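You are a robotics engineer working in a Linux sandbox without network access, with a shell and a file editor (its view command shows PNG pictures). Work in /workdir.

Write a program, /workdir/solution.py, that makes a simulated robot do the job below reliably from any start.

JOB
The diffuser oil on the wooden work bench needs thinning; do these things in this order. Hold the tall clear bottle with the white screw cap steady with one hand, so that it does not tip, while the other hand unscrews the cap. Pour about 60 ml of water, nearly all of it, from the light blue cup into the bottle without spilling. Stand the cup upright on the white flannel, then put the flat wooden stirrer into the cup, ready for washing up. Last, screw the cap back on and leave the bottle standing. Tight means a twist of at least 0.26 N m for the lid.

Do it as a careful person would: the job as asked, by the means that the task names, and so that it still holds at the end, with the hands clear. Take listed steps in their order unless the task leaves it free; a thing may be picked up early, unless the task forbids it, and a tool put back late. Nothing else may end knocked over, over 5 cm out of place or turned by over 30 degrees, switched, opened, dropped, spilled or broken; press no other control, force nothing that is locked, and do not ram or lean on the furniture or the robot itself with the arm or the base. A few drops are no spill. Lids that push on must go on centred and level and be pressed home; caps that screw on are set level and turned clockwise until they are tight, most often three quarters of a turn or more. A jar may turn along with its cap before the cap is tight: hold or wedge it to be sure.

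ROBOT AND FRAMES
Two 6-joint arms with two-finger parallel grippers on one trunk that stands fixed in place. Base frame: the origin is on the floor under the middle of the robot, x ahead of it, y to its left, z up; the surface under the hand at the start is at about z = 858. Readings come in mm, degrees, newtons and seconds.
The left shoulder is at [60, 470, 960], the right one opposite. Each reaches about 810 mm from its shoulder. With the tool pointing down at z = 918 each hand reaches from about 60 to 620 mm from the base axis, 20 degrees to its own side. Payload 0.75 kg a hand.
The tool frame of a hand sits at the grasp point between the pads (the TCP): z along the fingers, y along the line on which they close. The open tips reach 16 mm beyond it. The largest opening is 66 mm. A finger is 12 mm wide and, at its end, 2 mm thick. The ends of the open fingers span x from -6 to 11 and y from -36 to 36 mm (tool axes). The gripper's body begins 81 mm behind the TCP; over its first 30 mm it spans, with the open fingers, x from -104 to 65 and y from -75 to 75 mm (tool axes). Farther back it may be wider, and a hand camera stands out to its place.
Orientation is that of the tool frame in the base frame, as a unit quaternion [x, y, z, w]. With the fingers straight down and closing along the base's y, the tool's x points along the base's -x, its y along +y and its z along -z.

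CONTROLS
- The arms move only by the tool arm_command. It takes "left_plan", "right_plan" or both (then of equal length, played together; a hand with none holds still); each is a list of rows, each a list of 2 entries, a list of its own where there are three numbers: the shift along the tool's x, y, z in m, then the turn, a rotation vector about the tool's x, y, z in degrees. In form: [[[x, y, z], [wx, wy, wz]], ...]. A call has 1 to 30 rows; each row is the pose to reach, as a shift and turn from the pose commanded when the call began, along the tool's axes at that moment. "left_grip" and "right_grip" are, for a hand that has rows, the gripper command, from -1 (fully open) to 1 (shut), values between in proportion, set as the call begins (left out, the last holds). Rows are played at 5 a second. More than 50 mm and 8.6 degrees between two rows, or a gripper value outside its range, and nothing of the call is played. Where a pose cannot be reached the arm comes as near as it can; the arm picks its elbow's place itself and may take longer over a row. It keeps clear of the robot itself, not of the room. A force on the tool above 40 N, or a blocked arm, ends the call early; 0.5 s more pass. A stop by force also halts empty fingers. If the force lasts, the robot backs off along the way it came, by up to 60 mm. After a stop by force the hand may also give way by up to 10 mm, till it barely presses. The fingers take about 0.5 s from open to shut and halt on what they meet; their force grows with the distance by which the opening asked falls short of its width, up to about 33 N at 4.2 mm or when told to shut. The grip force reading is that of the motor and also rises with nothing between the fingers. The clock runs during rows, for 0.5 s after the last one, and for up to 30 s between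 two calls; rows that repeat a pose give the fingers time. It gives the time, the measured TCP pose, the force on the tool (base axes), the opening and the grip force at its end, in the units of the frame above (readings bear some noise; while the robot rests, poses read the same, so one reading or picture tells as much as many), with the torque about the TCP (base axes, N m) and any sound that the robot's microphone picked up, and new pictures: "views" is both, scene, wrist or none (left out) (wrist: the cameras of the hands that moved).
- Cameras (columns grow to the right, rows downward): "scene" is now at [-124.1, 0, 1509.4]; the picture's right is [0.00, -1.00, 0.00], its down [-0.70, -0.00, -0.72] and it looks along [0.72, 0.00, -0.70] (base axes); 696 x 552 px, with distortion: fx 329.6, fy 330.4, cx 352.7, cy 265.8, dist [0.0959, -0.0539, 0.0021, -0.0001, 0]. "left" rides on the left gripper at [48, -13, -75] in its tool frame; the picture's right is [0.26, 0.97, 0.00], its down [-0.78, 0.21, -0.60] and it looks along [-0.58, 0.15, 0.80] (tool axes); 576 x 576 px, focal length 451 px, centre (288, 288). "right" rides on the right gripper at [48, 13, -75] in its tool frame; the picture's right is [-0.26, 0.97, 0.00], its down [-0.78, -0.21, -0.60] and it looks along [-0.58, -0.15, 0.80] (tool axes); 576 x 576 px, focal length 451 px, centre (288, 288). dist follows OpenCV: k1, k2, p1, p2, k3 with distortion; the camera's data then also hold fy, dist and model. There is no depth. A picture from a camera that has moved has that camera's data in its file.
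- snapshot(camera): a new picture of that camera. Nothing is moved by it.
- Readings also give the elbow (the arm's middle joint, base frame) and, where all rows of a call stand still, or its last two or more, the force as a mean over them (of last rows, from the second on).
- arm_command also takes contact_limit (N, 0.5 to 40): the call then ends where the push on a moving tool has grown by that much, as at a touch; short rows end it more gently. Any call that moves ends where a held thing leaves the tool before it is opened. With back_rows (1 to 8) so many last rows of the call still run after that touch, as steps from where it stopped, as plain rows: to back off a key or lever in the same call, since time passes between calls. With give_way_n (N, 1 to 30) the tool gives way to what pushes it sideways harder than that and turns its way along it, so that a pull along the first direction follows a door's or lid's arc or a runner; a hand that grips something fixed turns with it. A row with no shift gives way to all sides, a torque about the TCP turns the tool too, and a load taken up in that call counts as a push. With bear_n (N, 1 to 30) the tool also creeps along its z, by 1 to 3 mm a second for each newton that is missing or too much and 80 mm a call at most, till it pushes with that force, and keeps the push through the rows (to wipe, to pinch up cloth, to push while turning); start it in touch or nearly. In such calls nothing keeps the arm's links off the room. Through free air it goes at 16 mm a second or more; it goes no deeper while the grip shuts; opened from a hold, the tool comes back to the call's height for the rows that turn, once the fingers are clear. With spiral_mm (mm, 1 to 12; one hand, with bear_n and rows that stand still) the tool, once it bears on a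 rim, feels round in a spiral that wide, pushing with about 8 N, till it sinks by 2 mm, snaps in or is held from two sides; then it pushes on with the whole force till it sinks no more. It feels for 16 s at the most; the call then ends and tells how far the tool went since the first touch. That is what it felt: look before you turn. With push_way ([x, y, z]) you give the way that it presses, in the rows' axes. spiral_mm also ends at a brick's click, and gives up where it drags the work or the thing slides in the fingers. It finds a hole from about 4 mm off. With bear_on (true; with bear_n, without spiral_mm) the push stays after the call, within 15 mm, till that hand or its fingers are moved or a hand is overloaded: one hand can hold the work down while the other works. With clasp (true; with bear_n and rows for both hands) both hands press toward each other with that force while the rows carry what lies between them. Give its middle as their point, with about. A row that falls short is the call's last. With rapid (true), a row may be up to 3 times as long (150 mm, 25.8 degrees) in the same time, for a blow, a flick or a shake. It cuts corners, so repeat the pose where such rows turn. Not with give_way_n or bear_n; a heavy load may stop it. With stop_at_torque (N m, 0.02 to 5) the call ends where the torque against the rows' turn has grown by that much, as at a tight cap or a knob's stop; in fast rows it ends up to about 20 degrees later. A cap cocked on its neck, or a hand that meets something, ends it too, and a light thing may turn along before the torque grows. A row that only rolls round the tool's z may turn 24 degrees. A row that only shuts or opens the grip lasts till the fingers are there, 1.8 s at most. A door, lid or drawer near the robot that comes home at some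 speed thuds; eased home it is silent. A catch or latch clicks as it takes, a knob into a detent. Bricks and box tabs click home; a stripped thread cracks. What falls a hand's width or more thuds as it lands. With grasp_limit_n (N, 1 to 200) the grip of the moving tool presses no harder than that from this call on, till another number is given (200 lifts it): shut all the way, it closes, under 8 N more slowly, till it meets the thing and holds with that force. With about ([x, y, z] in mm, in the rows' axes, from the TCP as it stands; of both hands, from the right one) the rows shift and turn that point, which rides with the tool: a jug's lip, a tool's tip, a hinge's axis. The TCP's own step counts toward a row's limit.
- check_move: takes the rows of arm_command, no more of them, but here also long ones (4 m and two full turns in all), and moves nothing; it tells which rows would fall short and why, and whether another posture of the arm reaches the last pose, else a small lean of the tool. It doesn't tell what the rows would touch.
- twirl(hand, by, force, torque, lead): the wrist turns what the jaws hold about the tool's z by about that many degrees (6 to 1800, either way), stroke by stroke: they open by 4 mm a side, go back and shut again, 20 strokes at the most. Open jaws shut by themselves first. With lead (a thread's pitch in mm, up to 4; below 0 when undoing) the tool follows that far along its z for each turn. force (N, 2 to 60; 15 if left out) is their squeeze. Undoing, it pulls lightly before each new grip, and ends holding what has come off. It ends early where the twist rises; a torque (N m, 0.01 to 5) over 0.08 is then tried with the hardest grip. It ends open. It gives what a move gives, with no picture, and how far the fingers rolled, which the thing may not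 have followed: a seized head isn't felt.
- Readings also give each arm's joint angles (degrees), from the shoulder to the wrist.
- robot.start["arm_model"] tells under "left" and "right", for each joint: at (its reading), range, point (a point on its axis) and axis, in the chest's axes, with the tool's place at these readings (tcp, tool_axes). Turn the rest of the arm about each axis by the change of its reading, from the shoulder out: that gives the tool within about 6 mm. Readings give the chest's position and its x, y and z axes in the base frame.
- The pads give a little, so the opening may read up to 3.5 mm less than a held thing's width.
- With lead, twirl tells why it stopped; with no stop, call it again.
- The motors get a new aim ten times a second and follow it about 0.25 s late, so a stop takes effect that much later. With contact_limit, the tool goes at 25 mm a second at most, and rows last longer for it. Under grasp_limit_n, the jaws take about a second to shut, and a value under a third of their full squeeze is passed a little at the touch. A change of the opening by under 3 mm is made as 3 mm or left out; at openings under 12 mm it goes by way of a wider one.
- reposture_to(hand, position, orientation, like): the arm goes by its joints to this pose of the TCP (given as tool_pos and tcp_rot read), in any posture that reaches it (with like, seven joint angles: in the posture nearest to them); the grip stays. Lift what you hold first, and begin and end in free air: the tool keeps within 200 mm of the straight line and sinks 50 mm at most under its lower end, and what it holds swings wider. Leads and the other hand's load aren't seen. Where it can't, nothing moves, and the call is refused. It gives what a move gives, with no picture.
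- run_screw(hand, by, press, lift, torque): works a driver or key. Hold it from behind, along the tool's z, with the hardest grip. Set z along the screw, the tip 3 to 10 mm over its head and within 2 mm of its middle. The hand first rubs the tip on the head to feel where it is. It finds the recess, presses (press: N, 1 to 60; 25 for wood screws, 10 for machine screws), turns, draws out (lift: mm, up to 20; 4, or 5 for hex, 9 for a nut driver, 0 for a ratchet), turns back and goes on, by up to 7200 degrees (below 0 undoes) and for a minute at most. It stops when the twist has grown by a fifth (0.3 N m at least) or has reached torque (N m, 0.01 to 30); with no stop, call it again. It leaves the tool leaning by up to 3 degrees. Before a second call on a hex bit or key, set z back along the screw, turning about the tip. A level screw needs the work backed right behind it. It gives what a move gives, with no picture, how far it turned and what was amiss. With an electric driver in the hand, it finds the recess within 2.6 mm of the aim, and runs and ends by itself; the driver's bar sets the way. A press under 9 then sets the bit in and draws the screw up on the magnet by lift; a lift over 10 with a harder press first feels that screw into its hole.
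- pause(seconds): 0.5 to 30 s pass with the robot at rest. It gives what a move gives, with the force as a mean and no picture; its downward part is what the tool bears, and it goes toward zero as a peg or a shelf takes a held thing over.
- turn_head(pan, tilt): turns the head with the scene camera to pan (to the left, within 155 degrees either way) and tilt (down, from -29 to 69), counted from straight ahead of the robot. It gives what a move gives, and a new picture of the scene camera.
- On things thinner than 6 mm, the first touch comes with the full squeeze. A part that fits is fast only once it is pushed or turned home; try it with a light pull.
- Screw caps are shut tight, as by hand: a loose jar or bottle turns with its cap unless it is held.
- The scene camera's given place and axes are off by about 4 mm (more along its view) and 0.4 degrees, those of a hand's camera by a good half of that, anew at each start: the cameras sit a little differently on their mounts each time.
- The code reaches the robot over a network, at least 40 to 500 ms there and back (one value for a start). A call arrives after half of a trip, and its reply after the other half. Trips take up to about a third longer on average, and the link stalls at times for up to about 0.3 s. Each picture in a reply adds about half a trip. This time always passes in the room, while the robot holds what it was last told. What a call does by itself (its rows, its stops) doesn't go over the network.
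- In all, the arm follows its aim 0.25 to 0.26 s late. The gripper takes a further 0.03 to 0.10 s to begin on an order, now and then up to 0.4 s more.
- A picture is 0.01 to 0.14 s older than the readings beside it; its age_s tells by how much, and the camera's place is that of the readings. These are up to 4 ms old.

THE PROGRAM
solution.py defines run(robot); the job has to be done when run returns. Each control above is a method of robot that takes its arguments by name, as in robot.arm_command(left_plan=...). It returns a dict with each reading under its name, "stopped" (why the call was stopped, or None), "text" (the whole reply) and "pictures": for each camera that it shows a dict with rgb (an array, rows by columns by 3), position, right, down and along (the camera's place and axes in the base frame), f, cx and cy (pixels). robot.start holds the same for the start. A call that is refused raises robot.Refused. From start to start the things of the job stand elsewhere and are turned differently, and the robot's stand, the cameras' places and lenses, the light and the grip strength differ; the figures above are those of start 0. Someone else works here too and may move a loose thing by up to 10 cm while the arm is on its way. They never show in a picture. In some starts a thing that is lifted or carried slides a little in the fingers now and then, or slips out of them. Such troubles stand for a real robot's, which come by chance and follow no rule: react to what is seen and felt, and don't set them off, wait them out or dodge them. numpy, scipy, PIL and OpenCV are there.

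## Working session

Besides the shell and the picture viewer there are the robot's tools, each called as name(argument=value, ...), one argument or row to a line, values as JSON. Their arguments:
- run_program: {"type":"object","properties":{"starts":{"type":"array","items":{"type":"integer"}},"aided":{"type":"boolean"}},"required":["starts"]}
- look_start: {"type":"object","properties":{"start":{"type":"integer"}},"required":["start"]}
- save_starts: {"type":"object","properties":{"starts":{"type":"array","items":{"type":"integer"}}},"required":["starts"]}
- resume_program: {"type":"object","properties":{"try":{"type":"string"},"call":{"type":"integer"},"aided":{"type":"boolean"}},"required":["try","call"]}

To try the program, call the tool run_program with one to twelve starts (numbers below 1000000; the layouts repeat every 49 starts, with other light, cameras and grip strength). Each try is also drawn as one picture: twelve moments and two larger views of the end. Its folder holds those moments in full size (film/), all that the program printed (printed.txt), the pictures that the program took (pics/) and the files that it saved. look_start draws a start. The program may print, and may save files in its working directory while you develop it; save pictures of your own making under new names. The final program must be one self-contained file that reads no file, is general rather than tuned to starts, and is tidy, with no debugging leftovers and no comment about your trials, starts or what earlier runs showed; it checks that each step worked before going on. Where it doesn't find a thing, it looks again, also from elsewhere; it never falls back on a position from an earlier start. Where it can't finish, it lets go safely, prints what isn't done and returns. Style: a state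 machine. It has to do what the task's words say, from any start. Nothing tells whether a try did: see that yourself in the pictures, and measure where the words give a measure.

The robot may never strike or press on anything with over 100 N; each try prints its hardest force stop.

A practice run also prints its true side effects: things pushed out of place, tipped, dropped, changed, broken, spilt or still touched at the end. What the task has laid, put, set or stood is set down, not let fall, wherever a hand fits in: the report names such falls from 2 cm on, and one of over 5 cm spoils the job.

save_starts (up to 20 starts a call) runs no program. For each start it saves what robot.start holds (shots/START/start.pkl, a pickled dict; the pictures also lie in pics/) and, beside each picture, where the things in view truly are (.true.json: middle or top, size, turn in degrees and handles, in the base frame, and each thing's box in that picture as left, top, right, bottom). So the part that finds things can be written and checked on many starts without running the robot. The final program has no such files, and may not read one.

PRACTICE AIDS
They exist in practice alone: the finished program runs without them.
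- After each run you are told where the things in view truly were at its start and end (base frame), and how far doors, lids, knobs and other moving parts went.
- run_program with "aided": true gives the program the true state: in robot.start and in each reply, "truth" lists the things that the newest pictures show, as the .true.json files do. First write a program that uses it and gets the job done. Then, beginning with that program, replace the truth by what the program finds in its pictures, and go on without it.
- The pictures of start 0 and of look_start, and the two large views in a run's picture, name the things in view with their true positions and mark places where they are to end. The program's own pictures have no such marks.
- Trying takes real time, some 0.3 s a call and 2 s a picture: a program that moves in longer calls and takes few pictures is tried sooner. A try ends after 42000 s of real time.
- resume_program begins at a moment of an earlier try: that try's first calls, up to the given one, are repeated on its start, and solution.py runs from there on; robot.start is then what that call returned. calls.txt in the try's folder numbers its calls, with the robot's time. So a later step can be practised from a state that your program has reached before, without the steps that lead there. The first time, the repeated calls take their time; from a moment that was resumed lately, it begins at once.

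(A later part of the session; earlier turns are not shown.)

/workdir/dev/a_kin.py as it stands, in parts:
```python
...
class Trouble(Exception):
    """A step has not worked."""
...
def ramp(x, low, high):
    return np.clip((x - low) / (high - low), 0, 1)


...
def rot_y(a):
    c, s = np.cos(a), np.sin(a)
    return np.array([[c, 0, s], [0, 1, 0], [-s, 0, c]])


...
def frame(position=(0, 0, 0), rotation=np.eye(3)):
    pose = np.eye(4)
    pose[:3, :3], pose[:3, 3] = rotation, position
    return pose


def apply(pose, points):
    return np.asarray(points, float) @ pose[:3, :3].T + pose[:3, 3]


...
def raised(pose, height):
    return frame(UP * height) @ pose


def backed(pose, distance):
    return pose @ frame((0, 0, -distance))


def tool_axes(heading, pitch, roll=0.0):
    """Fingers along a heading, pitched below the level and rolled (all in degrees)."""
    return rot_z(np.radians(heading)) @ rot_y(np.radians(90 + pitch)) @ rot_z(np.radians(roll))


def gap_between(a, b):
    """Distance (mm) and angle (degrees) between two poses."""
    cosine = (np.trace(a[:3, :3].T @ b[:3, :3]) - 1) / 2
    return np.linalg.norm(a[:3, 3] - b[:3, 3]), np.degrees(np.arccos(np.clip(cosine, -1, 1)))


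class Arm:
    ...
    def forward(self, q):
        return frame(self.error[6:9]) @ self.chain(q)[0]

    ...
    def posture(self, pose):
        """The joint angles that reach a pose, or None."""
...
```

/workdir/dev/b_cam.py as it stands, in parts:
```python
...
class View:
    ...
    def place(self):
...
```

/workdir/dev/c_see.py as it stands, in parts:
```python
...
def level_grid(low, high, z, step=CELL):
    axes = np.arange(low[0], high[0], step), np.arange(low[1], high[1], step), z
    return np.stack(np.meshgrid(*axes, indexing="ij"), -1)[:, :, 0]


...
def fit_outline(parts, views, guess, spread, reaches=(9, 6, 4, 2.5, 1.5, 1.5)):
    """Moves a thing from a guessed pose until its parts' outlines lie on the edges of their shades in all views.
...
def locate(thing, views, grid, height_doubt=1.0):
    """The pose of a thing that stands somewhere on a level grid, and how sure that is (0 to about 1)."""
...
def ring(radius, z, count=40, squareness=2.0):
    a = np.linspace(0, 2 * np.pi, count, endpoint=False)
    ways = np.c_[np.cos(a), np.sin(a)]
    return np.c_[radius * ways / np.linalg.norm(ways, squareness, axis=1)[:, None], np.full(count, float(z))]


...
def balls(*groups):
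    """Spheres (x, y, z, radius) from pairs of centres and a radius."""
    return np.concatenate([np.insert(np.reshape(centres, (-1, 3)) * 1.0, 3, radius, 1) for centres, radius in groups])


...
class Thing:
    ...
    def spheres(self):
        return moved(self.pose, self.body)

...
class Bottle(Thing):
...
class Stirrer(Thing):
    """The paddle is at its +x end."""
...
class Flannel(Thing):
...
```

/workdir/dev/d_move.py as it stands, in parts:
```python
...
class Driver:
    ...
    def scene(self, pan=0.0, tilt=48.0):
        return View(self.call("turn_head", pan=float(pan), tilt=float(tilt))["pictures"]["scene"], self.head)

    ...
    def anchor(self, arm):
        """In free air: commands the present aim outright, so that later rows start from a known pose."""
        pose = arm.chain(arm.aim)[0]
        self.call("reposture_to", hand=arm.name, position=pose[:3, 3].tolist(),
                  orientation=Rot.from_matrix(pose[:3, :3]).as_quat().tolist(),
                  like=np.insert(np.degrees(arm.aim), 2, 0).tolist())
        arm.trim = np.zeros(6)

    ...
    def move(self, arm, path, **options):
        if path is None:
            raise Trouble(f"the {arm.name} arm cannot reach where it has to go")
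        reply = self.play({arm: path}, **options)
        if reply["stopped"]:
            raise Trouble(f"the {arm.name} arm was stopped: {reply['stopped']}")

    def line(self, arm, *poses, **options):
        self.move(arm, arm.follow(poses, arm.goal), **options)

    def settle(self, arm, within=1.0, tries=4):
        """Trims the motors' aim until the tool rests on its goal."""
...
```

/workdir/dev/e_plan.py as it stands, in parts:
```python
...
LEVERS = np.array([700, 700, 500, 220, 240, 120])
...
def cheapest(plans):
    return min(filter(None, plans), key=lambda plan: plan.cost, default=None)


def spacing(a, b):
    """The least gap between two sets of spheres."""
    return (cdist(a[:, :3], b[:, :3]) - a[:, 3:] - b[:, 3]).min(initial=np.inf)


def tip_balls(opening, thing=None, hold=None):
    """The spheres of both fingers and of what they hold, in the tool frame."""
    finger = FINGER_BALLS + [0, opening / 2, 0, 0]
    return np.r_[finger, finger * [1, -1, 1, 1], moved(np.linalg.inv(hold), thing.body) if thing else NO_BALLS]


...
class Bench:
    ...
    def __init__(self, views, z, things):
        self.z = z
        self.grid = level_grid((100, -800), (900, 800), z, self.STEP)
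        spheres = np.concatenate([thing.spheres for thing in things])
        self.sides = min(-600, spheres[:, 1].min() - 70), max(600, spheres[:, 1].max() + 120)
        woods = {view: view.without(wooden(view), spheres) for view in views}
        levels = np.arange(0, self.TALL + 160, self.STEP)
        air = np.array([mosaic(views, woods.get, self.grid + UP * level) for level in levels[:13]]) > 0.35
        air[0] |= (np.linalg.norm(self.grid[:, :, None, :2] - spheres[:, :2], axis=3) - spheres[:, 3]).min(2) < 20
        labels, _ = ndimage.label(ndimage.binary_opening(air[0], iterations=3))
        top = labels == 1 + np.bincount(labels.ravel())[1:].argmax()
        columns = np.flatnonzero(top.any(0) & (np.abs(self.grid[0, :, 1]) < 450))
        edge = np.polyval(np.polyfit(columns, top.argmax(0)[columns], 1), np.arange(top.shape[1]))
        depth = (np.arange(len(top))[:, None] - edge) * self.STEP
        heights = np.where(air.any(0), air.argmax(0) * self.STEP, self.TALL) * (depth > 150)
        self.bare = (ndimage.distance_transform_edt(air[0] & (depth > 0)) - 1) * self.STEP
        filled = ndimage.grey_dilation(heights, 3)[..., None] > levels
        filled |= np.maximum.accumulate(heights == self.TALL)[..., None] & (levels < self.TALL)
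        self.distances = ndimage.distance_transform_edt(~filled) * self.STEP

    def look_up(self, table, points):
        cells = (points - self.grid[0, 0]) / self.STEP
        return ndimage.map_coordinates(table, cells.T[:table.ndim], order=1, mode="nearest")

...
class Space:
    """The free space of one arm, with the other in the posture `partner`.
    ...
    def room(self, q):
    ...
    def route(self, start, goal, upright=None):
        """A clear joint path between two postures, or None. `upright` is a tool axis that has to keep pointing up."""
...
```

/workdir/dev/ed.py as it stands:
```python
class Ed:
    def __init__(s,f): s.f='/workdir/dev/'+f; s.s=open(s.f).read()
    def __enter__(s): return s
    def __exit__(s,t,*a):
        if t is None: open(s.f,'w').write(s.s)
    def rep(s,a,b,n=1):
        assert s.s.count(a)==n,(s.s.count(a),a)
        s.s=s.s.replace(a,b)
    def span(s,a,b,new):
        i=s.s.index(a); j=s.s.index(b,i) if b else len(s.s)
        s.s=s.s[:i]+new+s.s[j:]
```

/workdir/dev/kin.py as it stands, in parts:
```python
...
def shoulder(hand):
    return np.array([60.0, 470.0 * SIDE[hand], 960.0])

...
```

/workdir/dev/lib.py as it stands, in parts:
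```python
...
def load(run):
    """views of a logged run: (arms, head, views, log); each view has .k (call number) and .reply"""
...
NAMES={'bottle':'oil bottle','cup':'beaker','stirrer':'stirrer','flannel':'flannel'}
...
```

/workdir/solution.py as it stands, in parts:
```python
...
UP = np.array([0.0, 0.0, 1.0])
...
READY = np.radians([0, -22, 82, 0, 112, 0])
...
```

View /workdir/m.png

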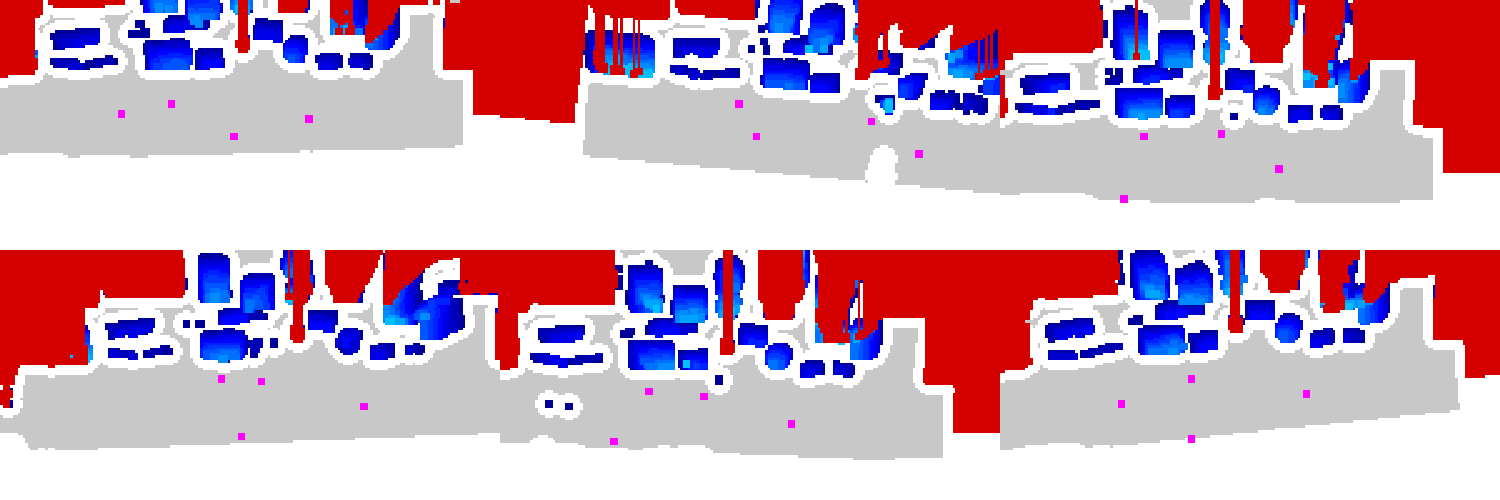

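```bash
cd /workdir/dev && python3 - <<'E'
from ed import Ed
with Ed('e_plan.py') as e:
    e.rep('''        labels, _ = ndimage.label(ndimage.binary_opening(air[0], iterations=3))
''','''        specks, _ = ndimage.label(~air[0], np.ones((3, 3)))
        air[0] |= np.bincount(specks.ravel())[specks] < 5
        labels, _ = ndimage.label(ndimage.binary_opening(air[0], iterations=3))
''')
E
cat > f_hand.py <<'E'
# ---------------------------------------------------------------- finding, fetching and putting down

SURE, SHIFTED = 0.2, 14.0


def withdrawn(stance, hold, distance):
    """The stance that goes with the tool backed off along its fingers."""
    return stance @ frame(-hold[:3, 2] * distance)


class Handler(Driver):
    """Looks for the things and moves them about. A `use` is a function from an arm and a hold to a plan or None."""

    def __init__(self, robot):
        super().__init__(robot)
        self.things = Cup(), Bottle(), Stirrer(), Flannel(), Cap()
        self.cup, self.bottle, self.stirrer, self.flannel, self.cap = self.things
        self.bench = None

    def carrier(self, thing):
        return next((arm for arm in self.arms.values() if arm.thing is thing), None)

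    def space(self, arm, tips, near=None, partner=READY):
        return Space(arm, self.bench, self.things, tips, near, partner)

    def present_space(self, arm):
        return self.space(arm, tip_balls(arm.opening, arm.thing, arm.hold), partner=arm.other.goal)

    def travel(self, arm, goal):
        """Goes to a posture through free air."""
        if np.allclose(arm.goal, goal, atol=1e-3):
            return
        upright = arm.hold[2, :3] if arm.thing and arm.thing.spills else None
        self.move(arm, self.present_space(arm).route(arm.goal, goal, upright), speed=150.0 if arm.thing else 220.0)
        distance, angle = gap_between(arm.pose, arm.forward(goal))
        if distance > 10 or angle > 3:
            self.anchor(arm)

    def park(self, *arms):
        for arm in arms:
            if not arm.thing:
                self.travel(arm, READY)

    # looking

    def look(self, arm, point, toward=None, apart=None):
        """A view of a point by an empty hand, from near the posture `toward` and another side than the view `apart`."""
        toward = arm.goal if toward is None else toward
        space, eye, scripts = self.present_space(arm), np.linalg.inv(arm.eye()), []
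        screens = np.r_[space.far, space.near]
        screens = screens[np.linalg.norm(screens[:, :2] - point[:2], axis=1) > 45]
        for distance, heading, dip in itertools.product((260, 340, 450, 600), range(-140, 141, 14), (24, 38, 52, 66)):
            way = tool_axes(heading, dip)[:, 2]
            sight = balls((np.linspace(point - way * 50, point - way * distance, 20), 0))
            cost = distance / 70 + 8 * ramp(spacing(sight, screens), 35, 0) + ramp(dip, 40, 66)
            if apart:
                cost += 8 * ramp(np.degrees(np.arccos(way @ apart.pose[:3, 2] * 0.9999)), 55, 0)
            for roll in (-90, 90):
                camera = frame(point - way * distance, tool_axes(heading, dip, roll))
                q = arm.posture(camera @ eye)
                if q is not None:
                    scripts.append((cost + np.linalg.norm((q - toward) * LEVERS) / 300, [camera], eye))
        plan = next(space.plans(scripts), None)
        if plan:
            self.travel(arm, plan.path[0])
        return self.view(arm)

    def look_round(self):
        """Views of the whole bench, by the head and by the empty hands."""
        views = []
        for arm in [arm for arm in self.arms.values() if not arm.thing]:
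            views += [self.look(arm, np.array([450, arm.side * y, self.bench.z + 100])) for y in (420, 230, 40)]
            self.park(arm)
        return views + [self.scene(pan) for pan in (20, -20, 0)]

    def seek(self, thing, views, grid):
        """Locates a thing on a grid; failing that, anywhere on the bench in new views."""
        pose, sureness = locate(thing, views, grid)
        if sureness < SURE:
            pose, sureness = locate(thing, self.look_round(), level_grid(*BENCH_TOP, grid[0, 0, 2]))
        if sureness < SURE:
            raise Trouble(f"the {thing.name} is not to be seen")
        thing.pose = pose

    def still_there(self, thing, views):
        """Locates a thing anew and tells whether it is about where it was."""
        before = thing.spheres[:, :3].mean(0), thing.pose
        self.seek(thing, views, level_grid(thing.place - 210, thing.place + 210, thing.place[2]))
        distance, angle = gap_between(before[1], thing.pose)
        return distance < SHIFTED and (thing is not self.stirrer or angle < 8)

    def check_hold(self, arm):
        """Measures, by the hand's own camera, how the thing sits in the fingers."""
        thing, view = arm.thing, self.view(arm)
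        if abs(arm.opening - thing.girth) > 7:
            raise Trouble(f"the {thing.name} has left the fingers")
        pose, share = fit_held(thing, [view], view.tool, arm.hold, [6, 0.2, 6, 0.3, 6, 0.3])
        if share > 0.4:
            arm.hold = np.linalg.inv(pose) @ view.tool

    def sight_up(self, arm, tip, target, height):
        """Views a held thing's tip and its target together, from two sides, with the other hand.

        Returns where the target is in the reckoning of the carrying arm.
        """
        point = target.place + UP * height
        views = [self.look(arm.other, point)]
        views.append(self.look(arm.other, point, apart=views[0]))
        if not self.still_there(target, views + [self.scene()]):
            return None
        self.check_hold(arm)
        target.pose, _ = fit_outline(target.parts, views, target.pose, [3, 3, 3, 0, 0, 3], (3, 2, 1.5))
        seen, share = fit_held(arm.thing, views, arm.pose, arm.hold, [3, 3, 3, 1, 1.5, 1])
        if share < 0.3:
            raise Trouble(f"the {arm.thing.name} is not to be seen in the hand")
        return target.place + apply(arm.pose @ np.linalg.inv(arm.hold), tip) - apply(seen, tip)

    # taking

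    def graspings(self, arm, thing, grips, pose=None):
        """Plans to come in on a thing in one of some grips and to lift it."""
        stances = [turned(thing.pose if pose is None else pose, spin) for spin in thing.spins]
        scripts = [(cost, [withdrawn(s, hold, thing.stand_off), s, raised(s, 45)], hold)
                   for s in stances for cost, hold in grips]
        return self.space(arm, tip_balls(thing.span), [thing, self.flannel]).plans(scripts)

    def surround(self, thing, planner):
        """Brings open fingers round a thing, watching it on the way. Returns the planner's plan that was played."""
        for _ in range(4):
            plan = planner()
            if plan is None:
                raise Trouble(f"the {thing.name} is out of reach")
            arm, planned = plan.arm, thing.pose
            self.grip(arm, thing.span)
            middle = thing.spheres[:, :3].mean(0)
            if not self.still_there(thing, [self.look(arm, middle, plan.path[0]), self.scene()]):
                continue
            if thing is not self.stirrer:
                planned = frame(planned[:3, 3], thing.pose[:3, :3])
            grip = np.linalg.inv(planned) @ plan.stances[1] @ plan.hold
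            self.travel(arm, plan.path[0])
            for distance in (28, 0):
                pose, share = fit_outline(thing.parts, [self.view(arm)], thing.pose, thing.spread(4, 1))
                if share < 0.35 or gap_between(pose, thing.pose)[0] > 9:
                    self.line(arm, arm.forward(plan.path[0]), speed=60.0)
                    break
                thing.pose = pose
                self.line(arm, backed(pose @ grip, distance + 24), backed(pose @ grip, distance), speed=50.0)
                self.settle(arm, tries=2)
            else:
                return plan
        raise Trouble(f"the hand did not get to the {thing.name}")

    def shut(self, arm, thing):
        if abs(self.grip(arm, 0, grasp_limit_n=thing.squeeze) - thing.girth) > 4:
            raise Trouble(f"the fingers have missed the {thing.name}")

    def pick(self, thing, grips):
        """Lifts a thing in one of the grips listed for each arm."""
        plan = self.surround(thing, lambda: cheapest(next(self.graspings(a, thing, grips[a]), None) for a in grips))
        arm = plan.arm
        self.shut(arm, thing)
        arm.thing, arm.hold, thing.pose = thing, plan.hold, None
        self.line(arm, raised(arm.forward(arm.goal), 45), speed=60.0)
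        self.check_hold(arm)
        return arm

    def fetch(self, thing, use):
        """Gets a thing into a hand that can use it, by way of the bench if need be. Returns the plan for the use."""
        plans = {arm: [(cost, hold, use(arm, hold)) for cost, hold in thing.grips] for arm in self.arms.values()}
        apt = {arm: [(cost + plan.cost, hold) for cost, hold, plan in plans[arm] if plan] for arm in plans}
        if not any(apt.values()):
            raise Trouble(f"no hand can take the {thing.name} where it has to go")
        for _ in range(4):
            arm = self.carrier(thing)
            arm = arm or self.pick(thing, {a: apt[a] + [(12, hold) for _, hold in thing.grips] for a in apt})
            plan = use(arm, arm.hold)
            if plan:
                return plan
            self.put_aside(arm, lambda pose: cheapest(next(self.graspings(a, thing, apt[a], pose), None) for a in apt))
        raise Trouble(f"the {thing.name} could not be handed over")

    # putting down

    def puttings(self, arm, thing, hold, places, near=()):
        """Plans to set a thing down at one of some places (cost, pose) and to back off."""
        scripts = [(cost, [raised(s, 45), s, withdrawn(s, hold, thing.stand_off)], hold)
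                   for cost, pose in places for s in (turned(pose, spin) for spin in range(0, 360, 15))]
        return self.space(arm, tip_balls(thing.span, thing, hold), near).plans(scripts)

    def put(self, plan):
        """From above the planned place: sets the thing down and lets go."""
        arm, stance = plan.arm, plan.stances[1]
        self.check_hold(arm)
        self.line(arm, raised(stance, 25) @ arm.hold, raised(stance, 7) @ arm.hold, speed=50.0)
        self.settle(arm)
        self.line(arm, raised(stance, -2) @ arm.hold, speed=15.0)
        self.let_go(arm, stance)

    def let_go(self, arm, stance):
        thing, arm.thing = arm.thing, None
        thing.pose = stance
        self.grip(arm, thing.span)
        self.line(arm, backed(stance @ arm.hold, thing.stand_off), speed=50.0)

    def put_aside(self, arm, taking, toward=(400, 0)):
        """Sets the held thing down on the bare bench, where `taking` gives a good plan for what comes next."""
        thing = arm.thing
        others = np.concatenate([t.spheres for t in self.things if t.pose is not None])
        spots = level_grid((260, -360), (600, 420), self.bench.z, 40).reshape(-1, 3)
        spots = spots[self.bench.look_up(self.bench.bare, spots) > 55]
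        gaps = (cdist(spots[:, :2], others[:, :2]) - others[:, 3]).min(1)
        costs = 5 * ramp(gaps, 130, 40) + np.linalg.norm(spots[:, :2] - toward, axis=1) / 120
        options = []
        for k in np.argsort(np.where(gaps > 45, costs, np.inf))[:40]:
            for plan in itertools.islice(self.puttings(arm, thing, arm.hold, [(costs[k], frame(spots[k]))]),
                                         1 if len(thing.spins) > 1 else 12):
                sequel = taking(plan.stances[1])
                if sequel and self.bench.look_up(self.bench.bare, apply(plan.stances[1], thing.body[:, :3])).min() > 8:
                    options.append(plan._replace(cost=plan.cost + sequel.cost))
            if len(options) > 12:
                break
        if not options:
            raise Trouble(f"there is no place to put the {thing.name} down")
        self.travel(arm, cheapest(options).path[0])
        self.put(cheapest(options))
        self.park(arm)


E
cat > g_job.py <<'E'
# ---------------------------------------------------------------- the job

def pouring_stance(mouth, heading, lip, tilt):
    """The cup, tilted along a heading, with the point of its rim at the bearing `lip` close over the bottle's mouth."""
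    ahead = np.interp(tilt, [0, 30, 48, 62, 70], [-45, -24, 2, 2, 0])
    above = (3 + np.clip((ahead + 15) * np.tan(np.radians(86.4 - max(tilt, 30))), 0, 30)
             + np.interp(tilt, [0, 40, 52], [20, 4, 0]))
    return (turned(frame(mouth), heading) @ frame((ahead, 0, above), rot_y(np.radians(tilt)))
            @ turned(frame((-Cup.RIM, 0, -Cup.HEIGHT)), -lip))


class Job(Handler):
    """A state machine: each state is a method that returns the name of the next."""

    def pouring(self, arm, hold):
        """Stances: off the bottle, tilted just short of pouring (the fourth), and on until the cup is empty."""
        scripts = []
        for heading, lip in itertools.product(range(0, 360, 10), (-60, 60, -40, 40)):
            stances = [raised(pouring_stance(self.bottle.place + UP * Bottle.MOUTH, heading, lip, tilt), height)
                       for tilt, height in zip(POUR_TILTS, [60, 25, 22, 16] + [0] * 20)]
            stances[0] = frame(-35 * tool_axes(heading, 0)[:, 2]) @ stances[0]
            scripts.append((0, stances, hold))
        return next(self.space(arm, tip_balls(Cup.girth, self.cup, hold), [self.bottle]).plans(scripts), None)

    def standing(self, arm, hold):
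        places = [(np.hypot(x, y) / 5, raised(self.flannel.pose @ frame((x, y, 0)), Flannel.THICK))
                  for x, y, _ in [(0, 0, 0), *ring(20, 0, 8)]]
        return next(self.puttings(arm, self.cup, hold, places, [self.flannel]), None)

    def dipping(self, arm, hold):
        """Stances: the paddle over the cup, at its rim and on its floor, then the hand backed off."""
        scripts = []
        for heading, lean in itertools.product(range(0, 360, 15), (22, -22)):
            axes = rot_y(np.radians(90 - lean))
            stances = [turned(frame(self.cup.place), heading) @ frame((ahead * np.sign(lean), 0, z), axes)
                       @ frame(np.negative(Stirrer.TIP))
                       for ahead, z in ((-4, Cup.HEIGHT + 30), (-4, Cup.HEIGHT - 10), (12, Cup.FLOOR + 3))]
            scripts.append((0, stances + [withdrawn(stances[-1], hold, Stirrer.stand_off)], hold))
        return next(self.space(arm, tip_balls(Stirrer.span), [self.cup]).plans(scripts), None)

    def steadyings(self, arm):
        return self.graspings(arm, self.bottle, Bottle.grips)

    def turning(self, arm, hold, partner):
        """Stances of the cap: over the bottle, then on its seat through one clockwise stroke."""
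        seat = frame(self.bottle.place + UP * Bottle.CAP_SEAT)
        scripts = [(cost, [raised(turned(seat, heading), 56)]
                    + [turned(seat, heading - angle) for angle in range(0, stroke + 1, STRIDE)], hold)
                   for heading in range(0, 360, 10) for cost, stroke in ((0, 120), (0.3, 100), (0.8, 80), (2, 60), (4, 40))]
        return next(self.space(arm, tip_balls(Cap.span), [self.bottle], partner).plans(scripts), None)

    def screwing(self, arm, hold):
        """The plan by which the other hand steadies the bottle, such that this one can turn the cap."""
        options = []
        for steadying in itertools.islice(self.steadyings(arm.other), 5):
            turning = self.turning(arm, hold, arm.other.posture(steadying.stances[1] @ steadying.hold))
            if turning:
                options.append(steadying._replace(cost=steadying.cost + turning.cost))
        return cheapest(options)


POUR_TILTS = [0, 15, 30, 48, 50, 54, 58, 62, 66, 70, 75, 80, 86, 93, 100]
STRIDE = 20
BENCH_TOP = (170, -700), (730, 700)
E
cat > dry.py <<'E'
from lib import *
import json
def layout(n):
    T={}
    for f in glob.glob(f'/workdir/shots/{n}/pics/*.true.json'):
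        t=json.load(open(f))
        for x in (t if isinstance(t,list) else t['things']):
            for k,s in NAMES.items():
                if s in x['name'] and (k!='flannel' or min(np.ptp(np.array(x['corners'])[:,:2],axis=0))>140 and x['centre'][1]>-560): T[k]=x
    return T
class FakeBench(Bench):
    def __init__(self,z,things):
        self.z=z; self.grid=level_grid((100,-800),(900,800),z,8.)
        sp=np.concatenate([t.spheres for t in things]); self.sides=min(-600,sp[:,1].min()-70),max(600,sp[:,1].max()+120)
        back=max(t.place[0] for t in things[:2])+55; depth=self.grid[...,0]-(back-290); levels=np.arange(0,440,8.)
        h=np.where(depth>290,40,0)+np.where((depth>340)&(self.grid[...,1]<100),220,0)
        self.bare=np.maximum(np.minimum(depth,290-depth),0); self.distances=ndimage.distance_transform_edt(~(h[...,None]>levels))*8
class R: pass
def job(n):
    r=R(); r.start=pickle.load(open(f'/workdir/shots/{n}/start.pkl','rb')); J=Job(r); T=layout(n); z=T['cup']['foot_top_z'][0]
    for t in J.things[:4]: t.pose=turned(frame([*T[t.name]['centre'][:2],z]),T[t.name].get('yaw',0))
    J.bench=FakeBench(z,J.things[:4]); return J
def c(p): return '%4.1f'%p.cost if p else '  - '
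if __name__=='__main__':
  for n in range(int(sys.argv[1]),int(sys.argv[2])):
    t0=time.time(); J=job(n); A=list(J.arms.values()); o='%2d'%n
    def best(f,th): return '/'.join(c(cheapest(f(a,h) for _,h in th.grips)) for a in A)
    o+=' scr'+best(J.screwing,J.cap)+' cup'+'/'.join(c(next(J.graspings(a,J.cup,J.cup.grips),None)) for a in A)
    J.cup.pose=None; o+=' pour'+best(J.pouring,J.cup)+' fl'+best(J.standing,J.cup); J.cup.pose=raised(J.flannel.pose,4)
    o+=' st'+'/'.join(c(next(J.graspings(a,J.stirrer,J.stirrer.grips),None)) for a in A); J.stirrer.pose=None
    print(o+' dip'+best(J.dipping,J.stirrer),'%.0fs'%(time.time()-t0))
E
python3 -W ignore dry.py 0 20 > /tmp/a & python3 -W ignore dry.py 20 40 > /tmp/b; wait; cat /tmp/a /tmp/b
```

```text
 0 scr 7.2/  -  cup 0.0/  -  pour 0.0/  -  fl 4.4/ 0.0 st 2.3/ 1.8 dip 0.1/ 0.0 1s
 1 scr 0.7/  -  cup 0.1/  -  pour 0.0/  -  fl 4.8/ 0.0 st 0.0/  -  dip 0.0/ 0.0 2s
 2 scr 0.7/ 2.6 cup 0.4/  -  pour 0.0/ 0.3 fl 4.6/ 0.0 st 0.3/  -  dip 0.0/ 0.0 1s
 3 scr 6.9/ 2.0 cup 0.0/  -  pour  - / 0.0 fl  - / 0.0 st 0.0/ 0.0 dip 0.2/ 0.0 1s
 4 scr 0.5/  -  cup 0.1/  -  pour 0.0/  -  fl 0.0/ 0.0 st 0.4/  -  dip 0.0/ 0.0 2s
 5 scr 0.1/  -  cup 1.2/  -  pour 0.0/  -  fl 0.1/ 0.0 st 0.6/  -  dip 0.0/ 0.0 2s
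 6 scr 2.1/  -  cup 0.0/  -  pour 0.0/  -  fl 6.6/ 0.0 st 0.0/ 0.0 dip 0.1/ 0.0 1s
 7 scr 1.1/ 8.5 cup 0.0/  -  pour 0.0/ 0.6 fl  - / 0.0 st 0.0/  -  dip 3.2/ 0.0 1s
 8 scr 6.3/ 0.8 cup 0.3/  -  pour 1.1/ 0.0 fl  - / 0.0 st 0.0/  -  dip 0.0/ 0.0 2s
 9 scr 2.0/ 2.2 cup 0.0/  -  pour 0.0/ 0.2 fl 0.3/ 0.0 st  - /  -  dip 0.0/ 0.0 2s
10 scr 1.3/ 2.4 cup 0.0/  -  pour 0.1/ 0.8 fl 5.5/ 0.0 st 1.5/  -  dip 0.0/ 0.0 1s
11 scr 4.8/ 1.1 cup 0.0/  -  pour 0.0/ 0.0 fl  - / 0.0 st 3.0/ 7.3 dip  - / 0.0 1s
12 scr 0.8/  -  cup 0.0/  -  pour 0.0/  -  fl 0.0/ 0.0 st 2.5/  -  dip 0.0/ 0.0 2s
13 scr 7.0/ 3.5 cup 0.0/ 1.1 pour 1.1/ 0.0 fl  - / 0.0 st 3.0/ 0.9 dip  - / 0.0 2s
14 scr 1.6/ 6.2 cup 0.0/  -  pour 0.0/ 0.4 fl 5.7/ 0.0 st 0.7/  -  dip 0.1/ 0.0 1s
15 scr 0.9/ 7.5 cup 0.0/  -  pour 0.0/ 0.8 fl 6.6/ 0.0 st 0.4/  -  dip 0.0/ 0.0 2s
16 scr  - /  -  cup 0.1/  -  pour 0.0/  -  fl  - / 0.0 st 0.0/  -  dip 0.2/ 0.0 1s
17 scr 0.4/  -  cup 0.0/  -  pour 0.0/  -  fl 1.8/ 0.0 st  - /  -  dip 0.0/ 0.0 2s
18 scr 1.5/ 2.8 cup 0.2/  -  pour 0.0/ 0.0 fl  - / 0.0 st 0.0/  -  dip 6.1/ 0.0 2s
19 scr  - /  -  cup 0.5/ 0.5 pour  - / 0.0 fl  - / 0.2 st 1.1/  -  dip  - / 0.0 1s
20 scr 0.9/ 1.2 cup 0.0/  -  pour 0.0/ 0.0 fl  - / 0.0 st 0.0/  -  dip 0.9/ 0.0 2s
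21 scr 0.6/ 4.5 cup 0.0/  -  pour 0.0/ 3.9 fl  - / 0.0 st 4.0/  -  dip 0.5/ 0.0 2s
22 scr 3.5/ 1.8 cup 0.0/  -  pour 1.3/ 0.2 fl  - / 0.0 st 0.0/ 0.7 dip 3.8/ 0.0 1s
23 scr 2.1/ 2.4 cup 0.0/  -  pour 0.1/ 0.0 fl 9.6/ 0.0 st 0.0/  -  dip 0.0/ 0.0 1s
24 scr 2.0/ 1.3 cup 0.0/  -  pour 0.2/ 0.0 fl 0.3/ 0.0 st 0.9/  -  dip 0.0/ 0.0 1s
25 scr  - / 8.2 cup 0.0/ 2.8 pour  - / 0.1 fl  - / 0.0 st 0.0/  -  dip 2.4/ 0.0 1s
26 scr 3.5/ 0.5 cup 0.0/  -  pour 0.0/ 0.0 fl 6.0/ 0.0 st 0.0/  -  dip 0.0/ 0.0 2s
27 scr 0.8/ 1.2 cup 0.4/  -  pour 0.0/ 0.0 fl  - / 0.0 st 0.3/  -  dip 3.0/ 0.0 1s
28 scr 0.5/ 8.5 cup 0.0/  -  pour 0.0/ 1.2 fl 0.8/ 0.0 st 0.2/  -  dip 0.0/ 0.0 2s
29 scr 0.4/  -  cup 0.5/  -  pour 0.0/  -  fl 0.0/ 0.0 st 0.1/  -  dip 0.0/ 0.0 2s
30 scr 0.4/ 1.0 cup 0.0/  -  pour 0.0/ 0.0 fl 0.5/ 0.0 st 0.9/  -  dip 0.0/ 0.0 2s
31 scr 2.2/ 0.1 cup 0.1/  -  pour 0.2/ 0.0 fl  - / 0.0 st 0.0/ 0.0 dip  - / 0.0 2s
32 scr 3.6/  -  cup 0.0/  -  pour 1.3/  -  fl 1.7/ 0.0 st 0.0/  -  dip 0.0/ 0.0 1s
33 scr  - /  -  cup 0.1/  -  pour 0.0/  -  fl 6.8/ 0.0 st 0.0/  -  dip 0.0/ 0.0 1s
34 scr 2.2/ 2.2 cup 0.0/  -  pour 0.1/ 0.3 fl  - / 0.0 st 0.0/ 8.9 dip 2.2/ 0.0 1s
35 scr 9.5/ 1.0 cup 0.0/ 3.1 pour  - / 0.0 fl  - / 0.0 st 0.0/  -  dip  - / 0.0 2s
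36 scr 1.7/  -  cup 0.0/  -  pour 0.0/  -  fl 3.6/ 0.0 st 0.0/  -  dip 0.0/ 0.0 1s
37 scr 4.4/ 5.4 cup 0.0/  -  pour 2.2/ 0.0 fl  - / 0.0 st 3.0/ 0.0 dip  - / 0.0 1s
38 scr 3.2/ 9.0 cup 0.0/  -  pour 1.4/  -  fl  - / 0.0 st 6.0/ 1.9 dip  - / 0.0 1s
39 scr 1.6/ 0.9 cup 0.1/  -  pour 0.0/ 0.0 fl  - / 0.0 st 1.0/  -  dip 0.4/ 0.0 2s
```

```bash
cd /workdir/dev && cat > t4.py <<'E'
from dry import *
for n in (9,17,21,16,33,0,25):
    J=job(n); print(n,'b',J.bottle.place[:2],'c',J.cup.place[:2],'s',J.stirrer.place[:2],'%.0f'%np.degrees(np.arctan2(*J.stirrer.pose[1::-1,0])),[int(np.linalg.norm(J.bottle.place[:2]-a.shoulder[:2])) for a in J.arms.values()])
    if n in (9,17,21):
      a=J.arms['left']; J.cup.pose=raised(J.flannel.pose,4)
      for x in (-70,-48,-20,20):
        o=''
        for p in (40,50,65,80,95,110,135):
            g=frame((x,0,17),tool_axes(0,p)); q=a.posture(J.stirrer.pose@g)
            o+=' | %d %s'%(p,'noIK' if q is None else '%.0f %s'%(J.space(a,tip_balls(40),[J.stirrer]).room(q),c(next(J.graspings(a,J.stirrer,[(0,g)]),None))))
        print('   ',x,o)
E
python3 -W ignore t4.py
```

```text
9 b [465.  28.] c [351. 428.] s [340. 186.] 141 [599, 641]
    -70  | 40 noIK | 50 noIK | 65 noIK | 80 noIK | 95 noIK | 110 noIK | 135 noIK
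    -48  | 40 noIK | 50 noIK | 65 noIK | 80 noIK | 95 noIK | 110 noIK | 135 noIK
    -20  | 40 noIK | 50 noIK | 65 noIK | 80 noIK | 95 noIK | 110 47   -  | 135 3   - 
    20  | 40 noIK | 50 noIK | 65 noIK | 80 noIK | 95 noIK | 110 51  2.6 | 135 4   - 
17 b [439.  98.] c [429. 224.] s [281. 395.] 157 [530, 683]
    -70  | 40 noIK | 50 noIK | 65 noIK | 80 noIK | 95 noIK | 110 noIK | 135 -7   - 
    -48  | 40 noIK | 50 noIK | 65 noIK | 80 noIK | 95 noIK | 110 noIK | 135 noIK
    -20  | 40 noIK | 50 noIK | 65 noIK | 80 noIK | 95 noIK | 110 noIK | 135 noIK
    20  | 40 noIK | 50 noIK | 65 noIK | 80 noIK | 95 noIK | 110 8   -  | 135 noIK
21 b [440.  75.] c [396. 331.] s [281. 163.] 112 [548, 664]
    -70  | 40 noIK | 50 -12   -  | 65 noIK | 80 3   -  | 95 23  2.5 | 110 44  1.2 | 135 -7   - 
    -48  | 40 noIK | 50 noIK | 65 noIK | 80 19  3.5 | 95 41  2.1 | 110 46  1.0 | 135 -8   - 
    -20  | 40 -4   -  | 50 noIK | 65 noIK | 80 42  2.6 | 95 51  1.9 | 110 47  0.7 | 135 3   - 
    20  | 40 noIK | 50 noIK | 65 41  2.9 | 80 51  2.4 | 95 51  1.5 | 110 51  0.3 | 135 4   - 
16 b [571. 167.] c [582. 341.] s [457. 354.] -118 [594, 816]
33 b [592. 185.] c [489. 280.] s [409. 311.] 102 [603, 843]
0 b [488. 181.] c [410. 404.] s [295. 185.] 111 [516, 778]
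25 b [547. -57.] c [500. 128.] s [404. 301.] -67 [717, 638]
```

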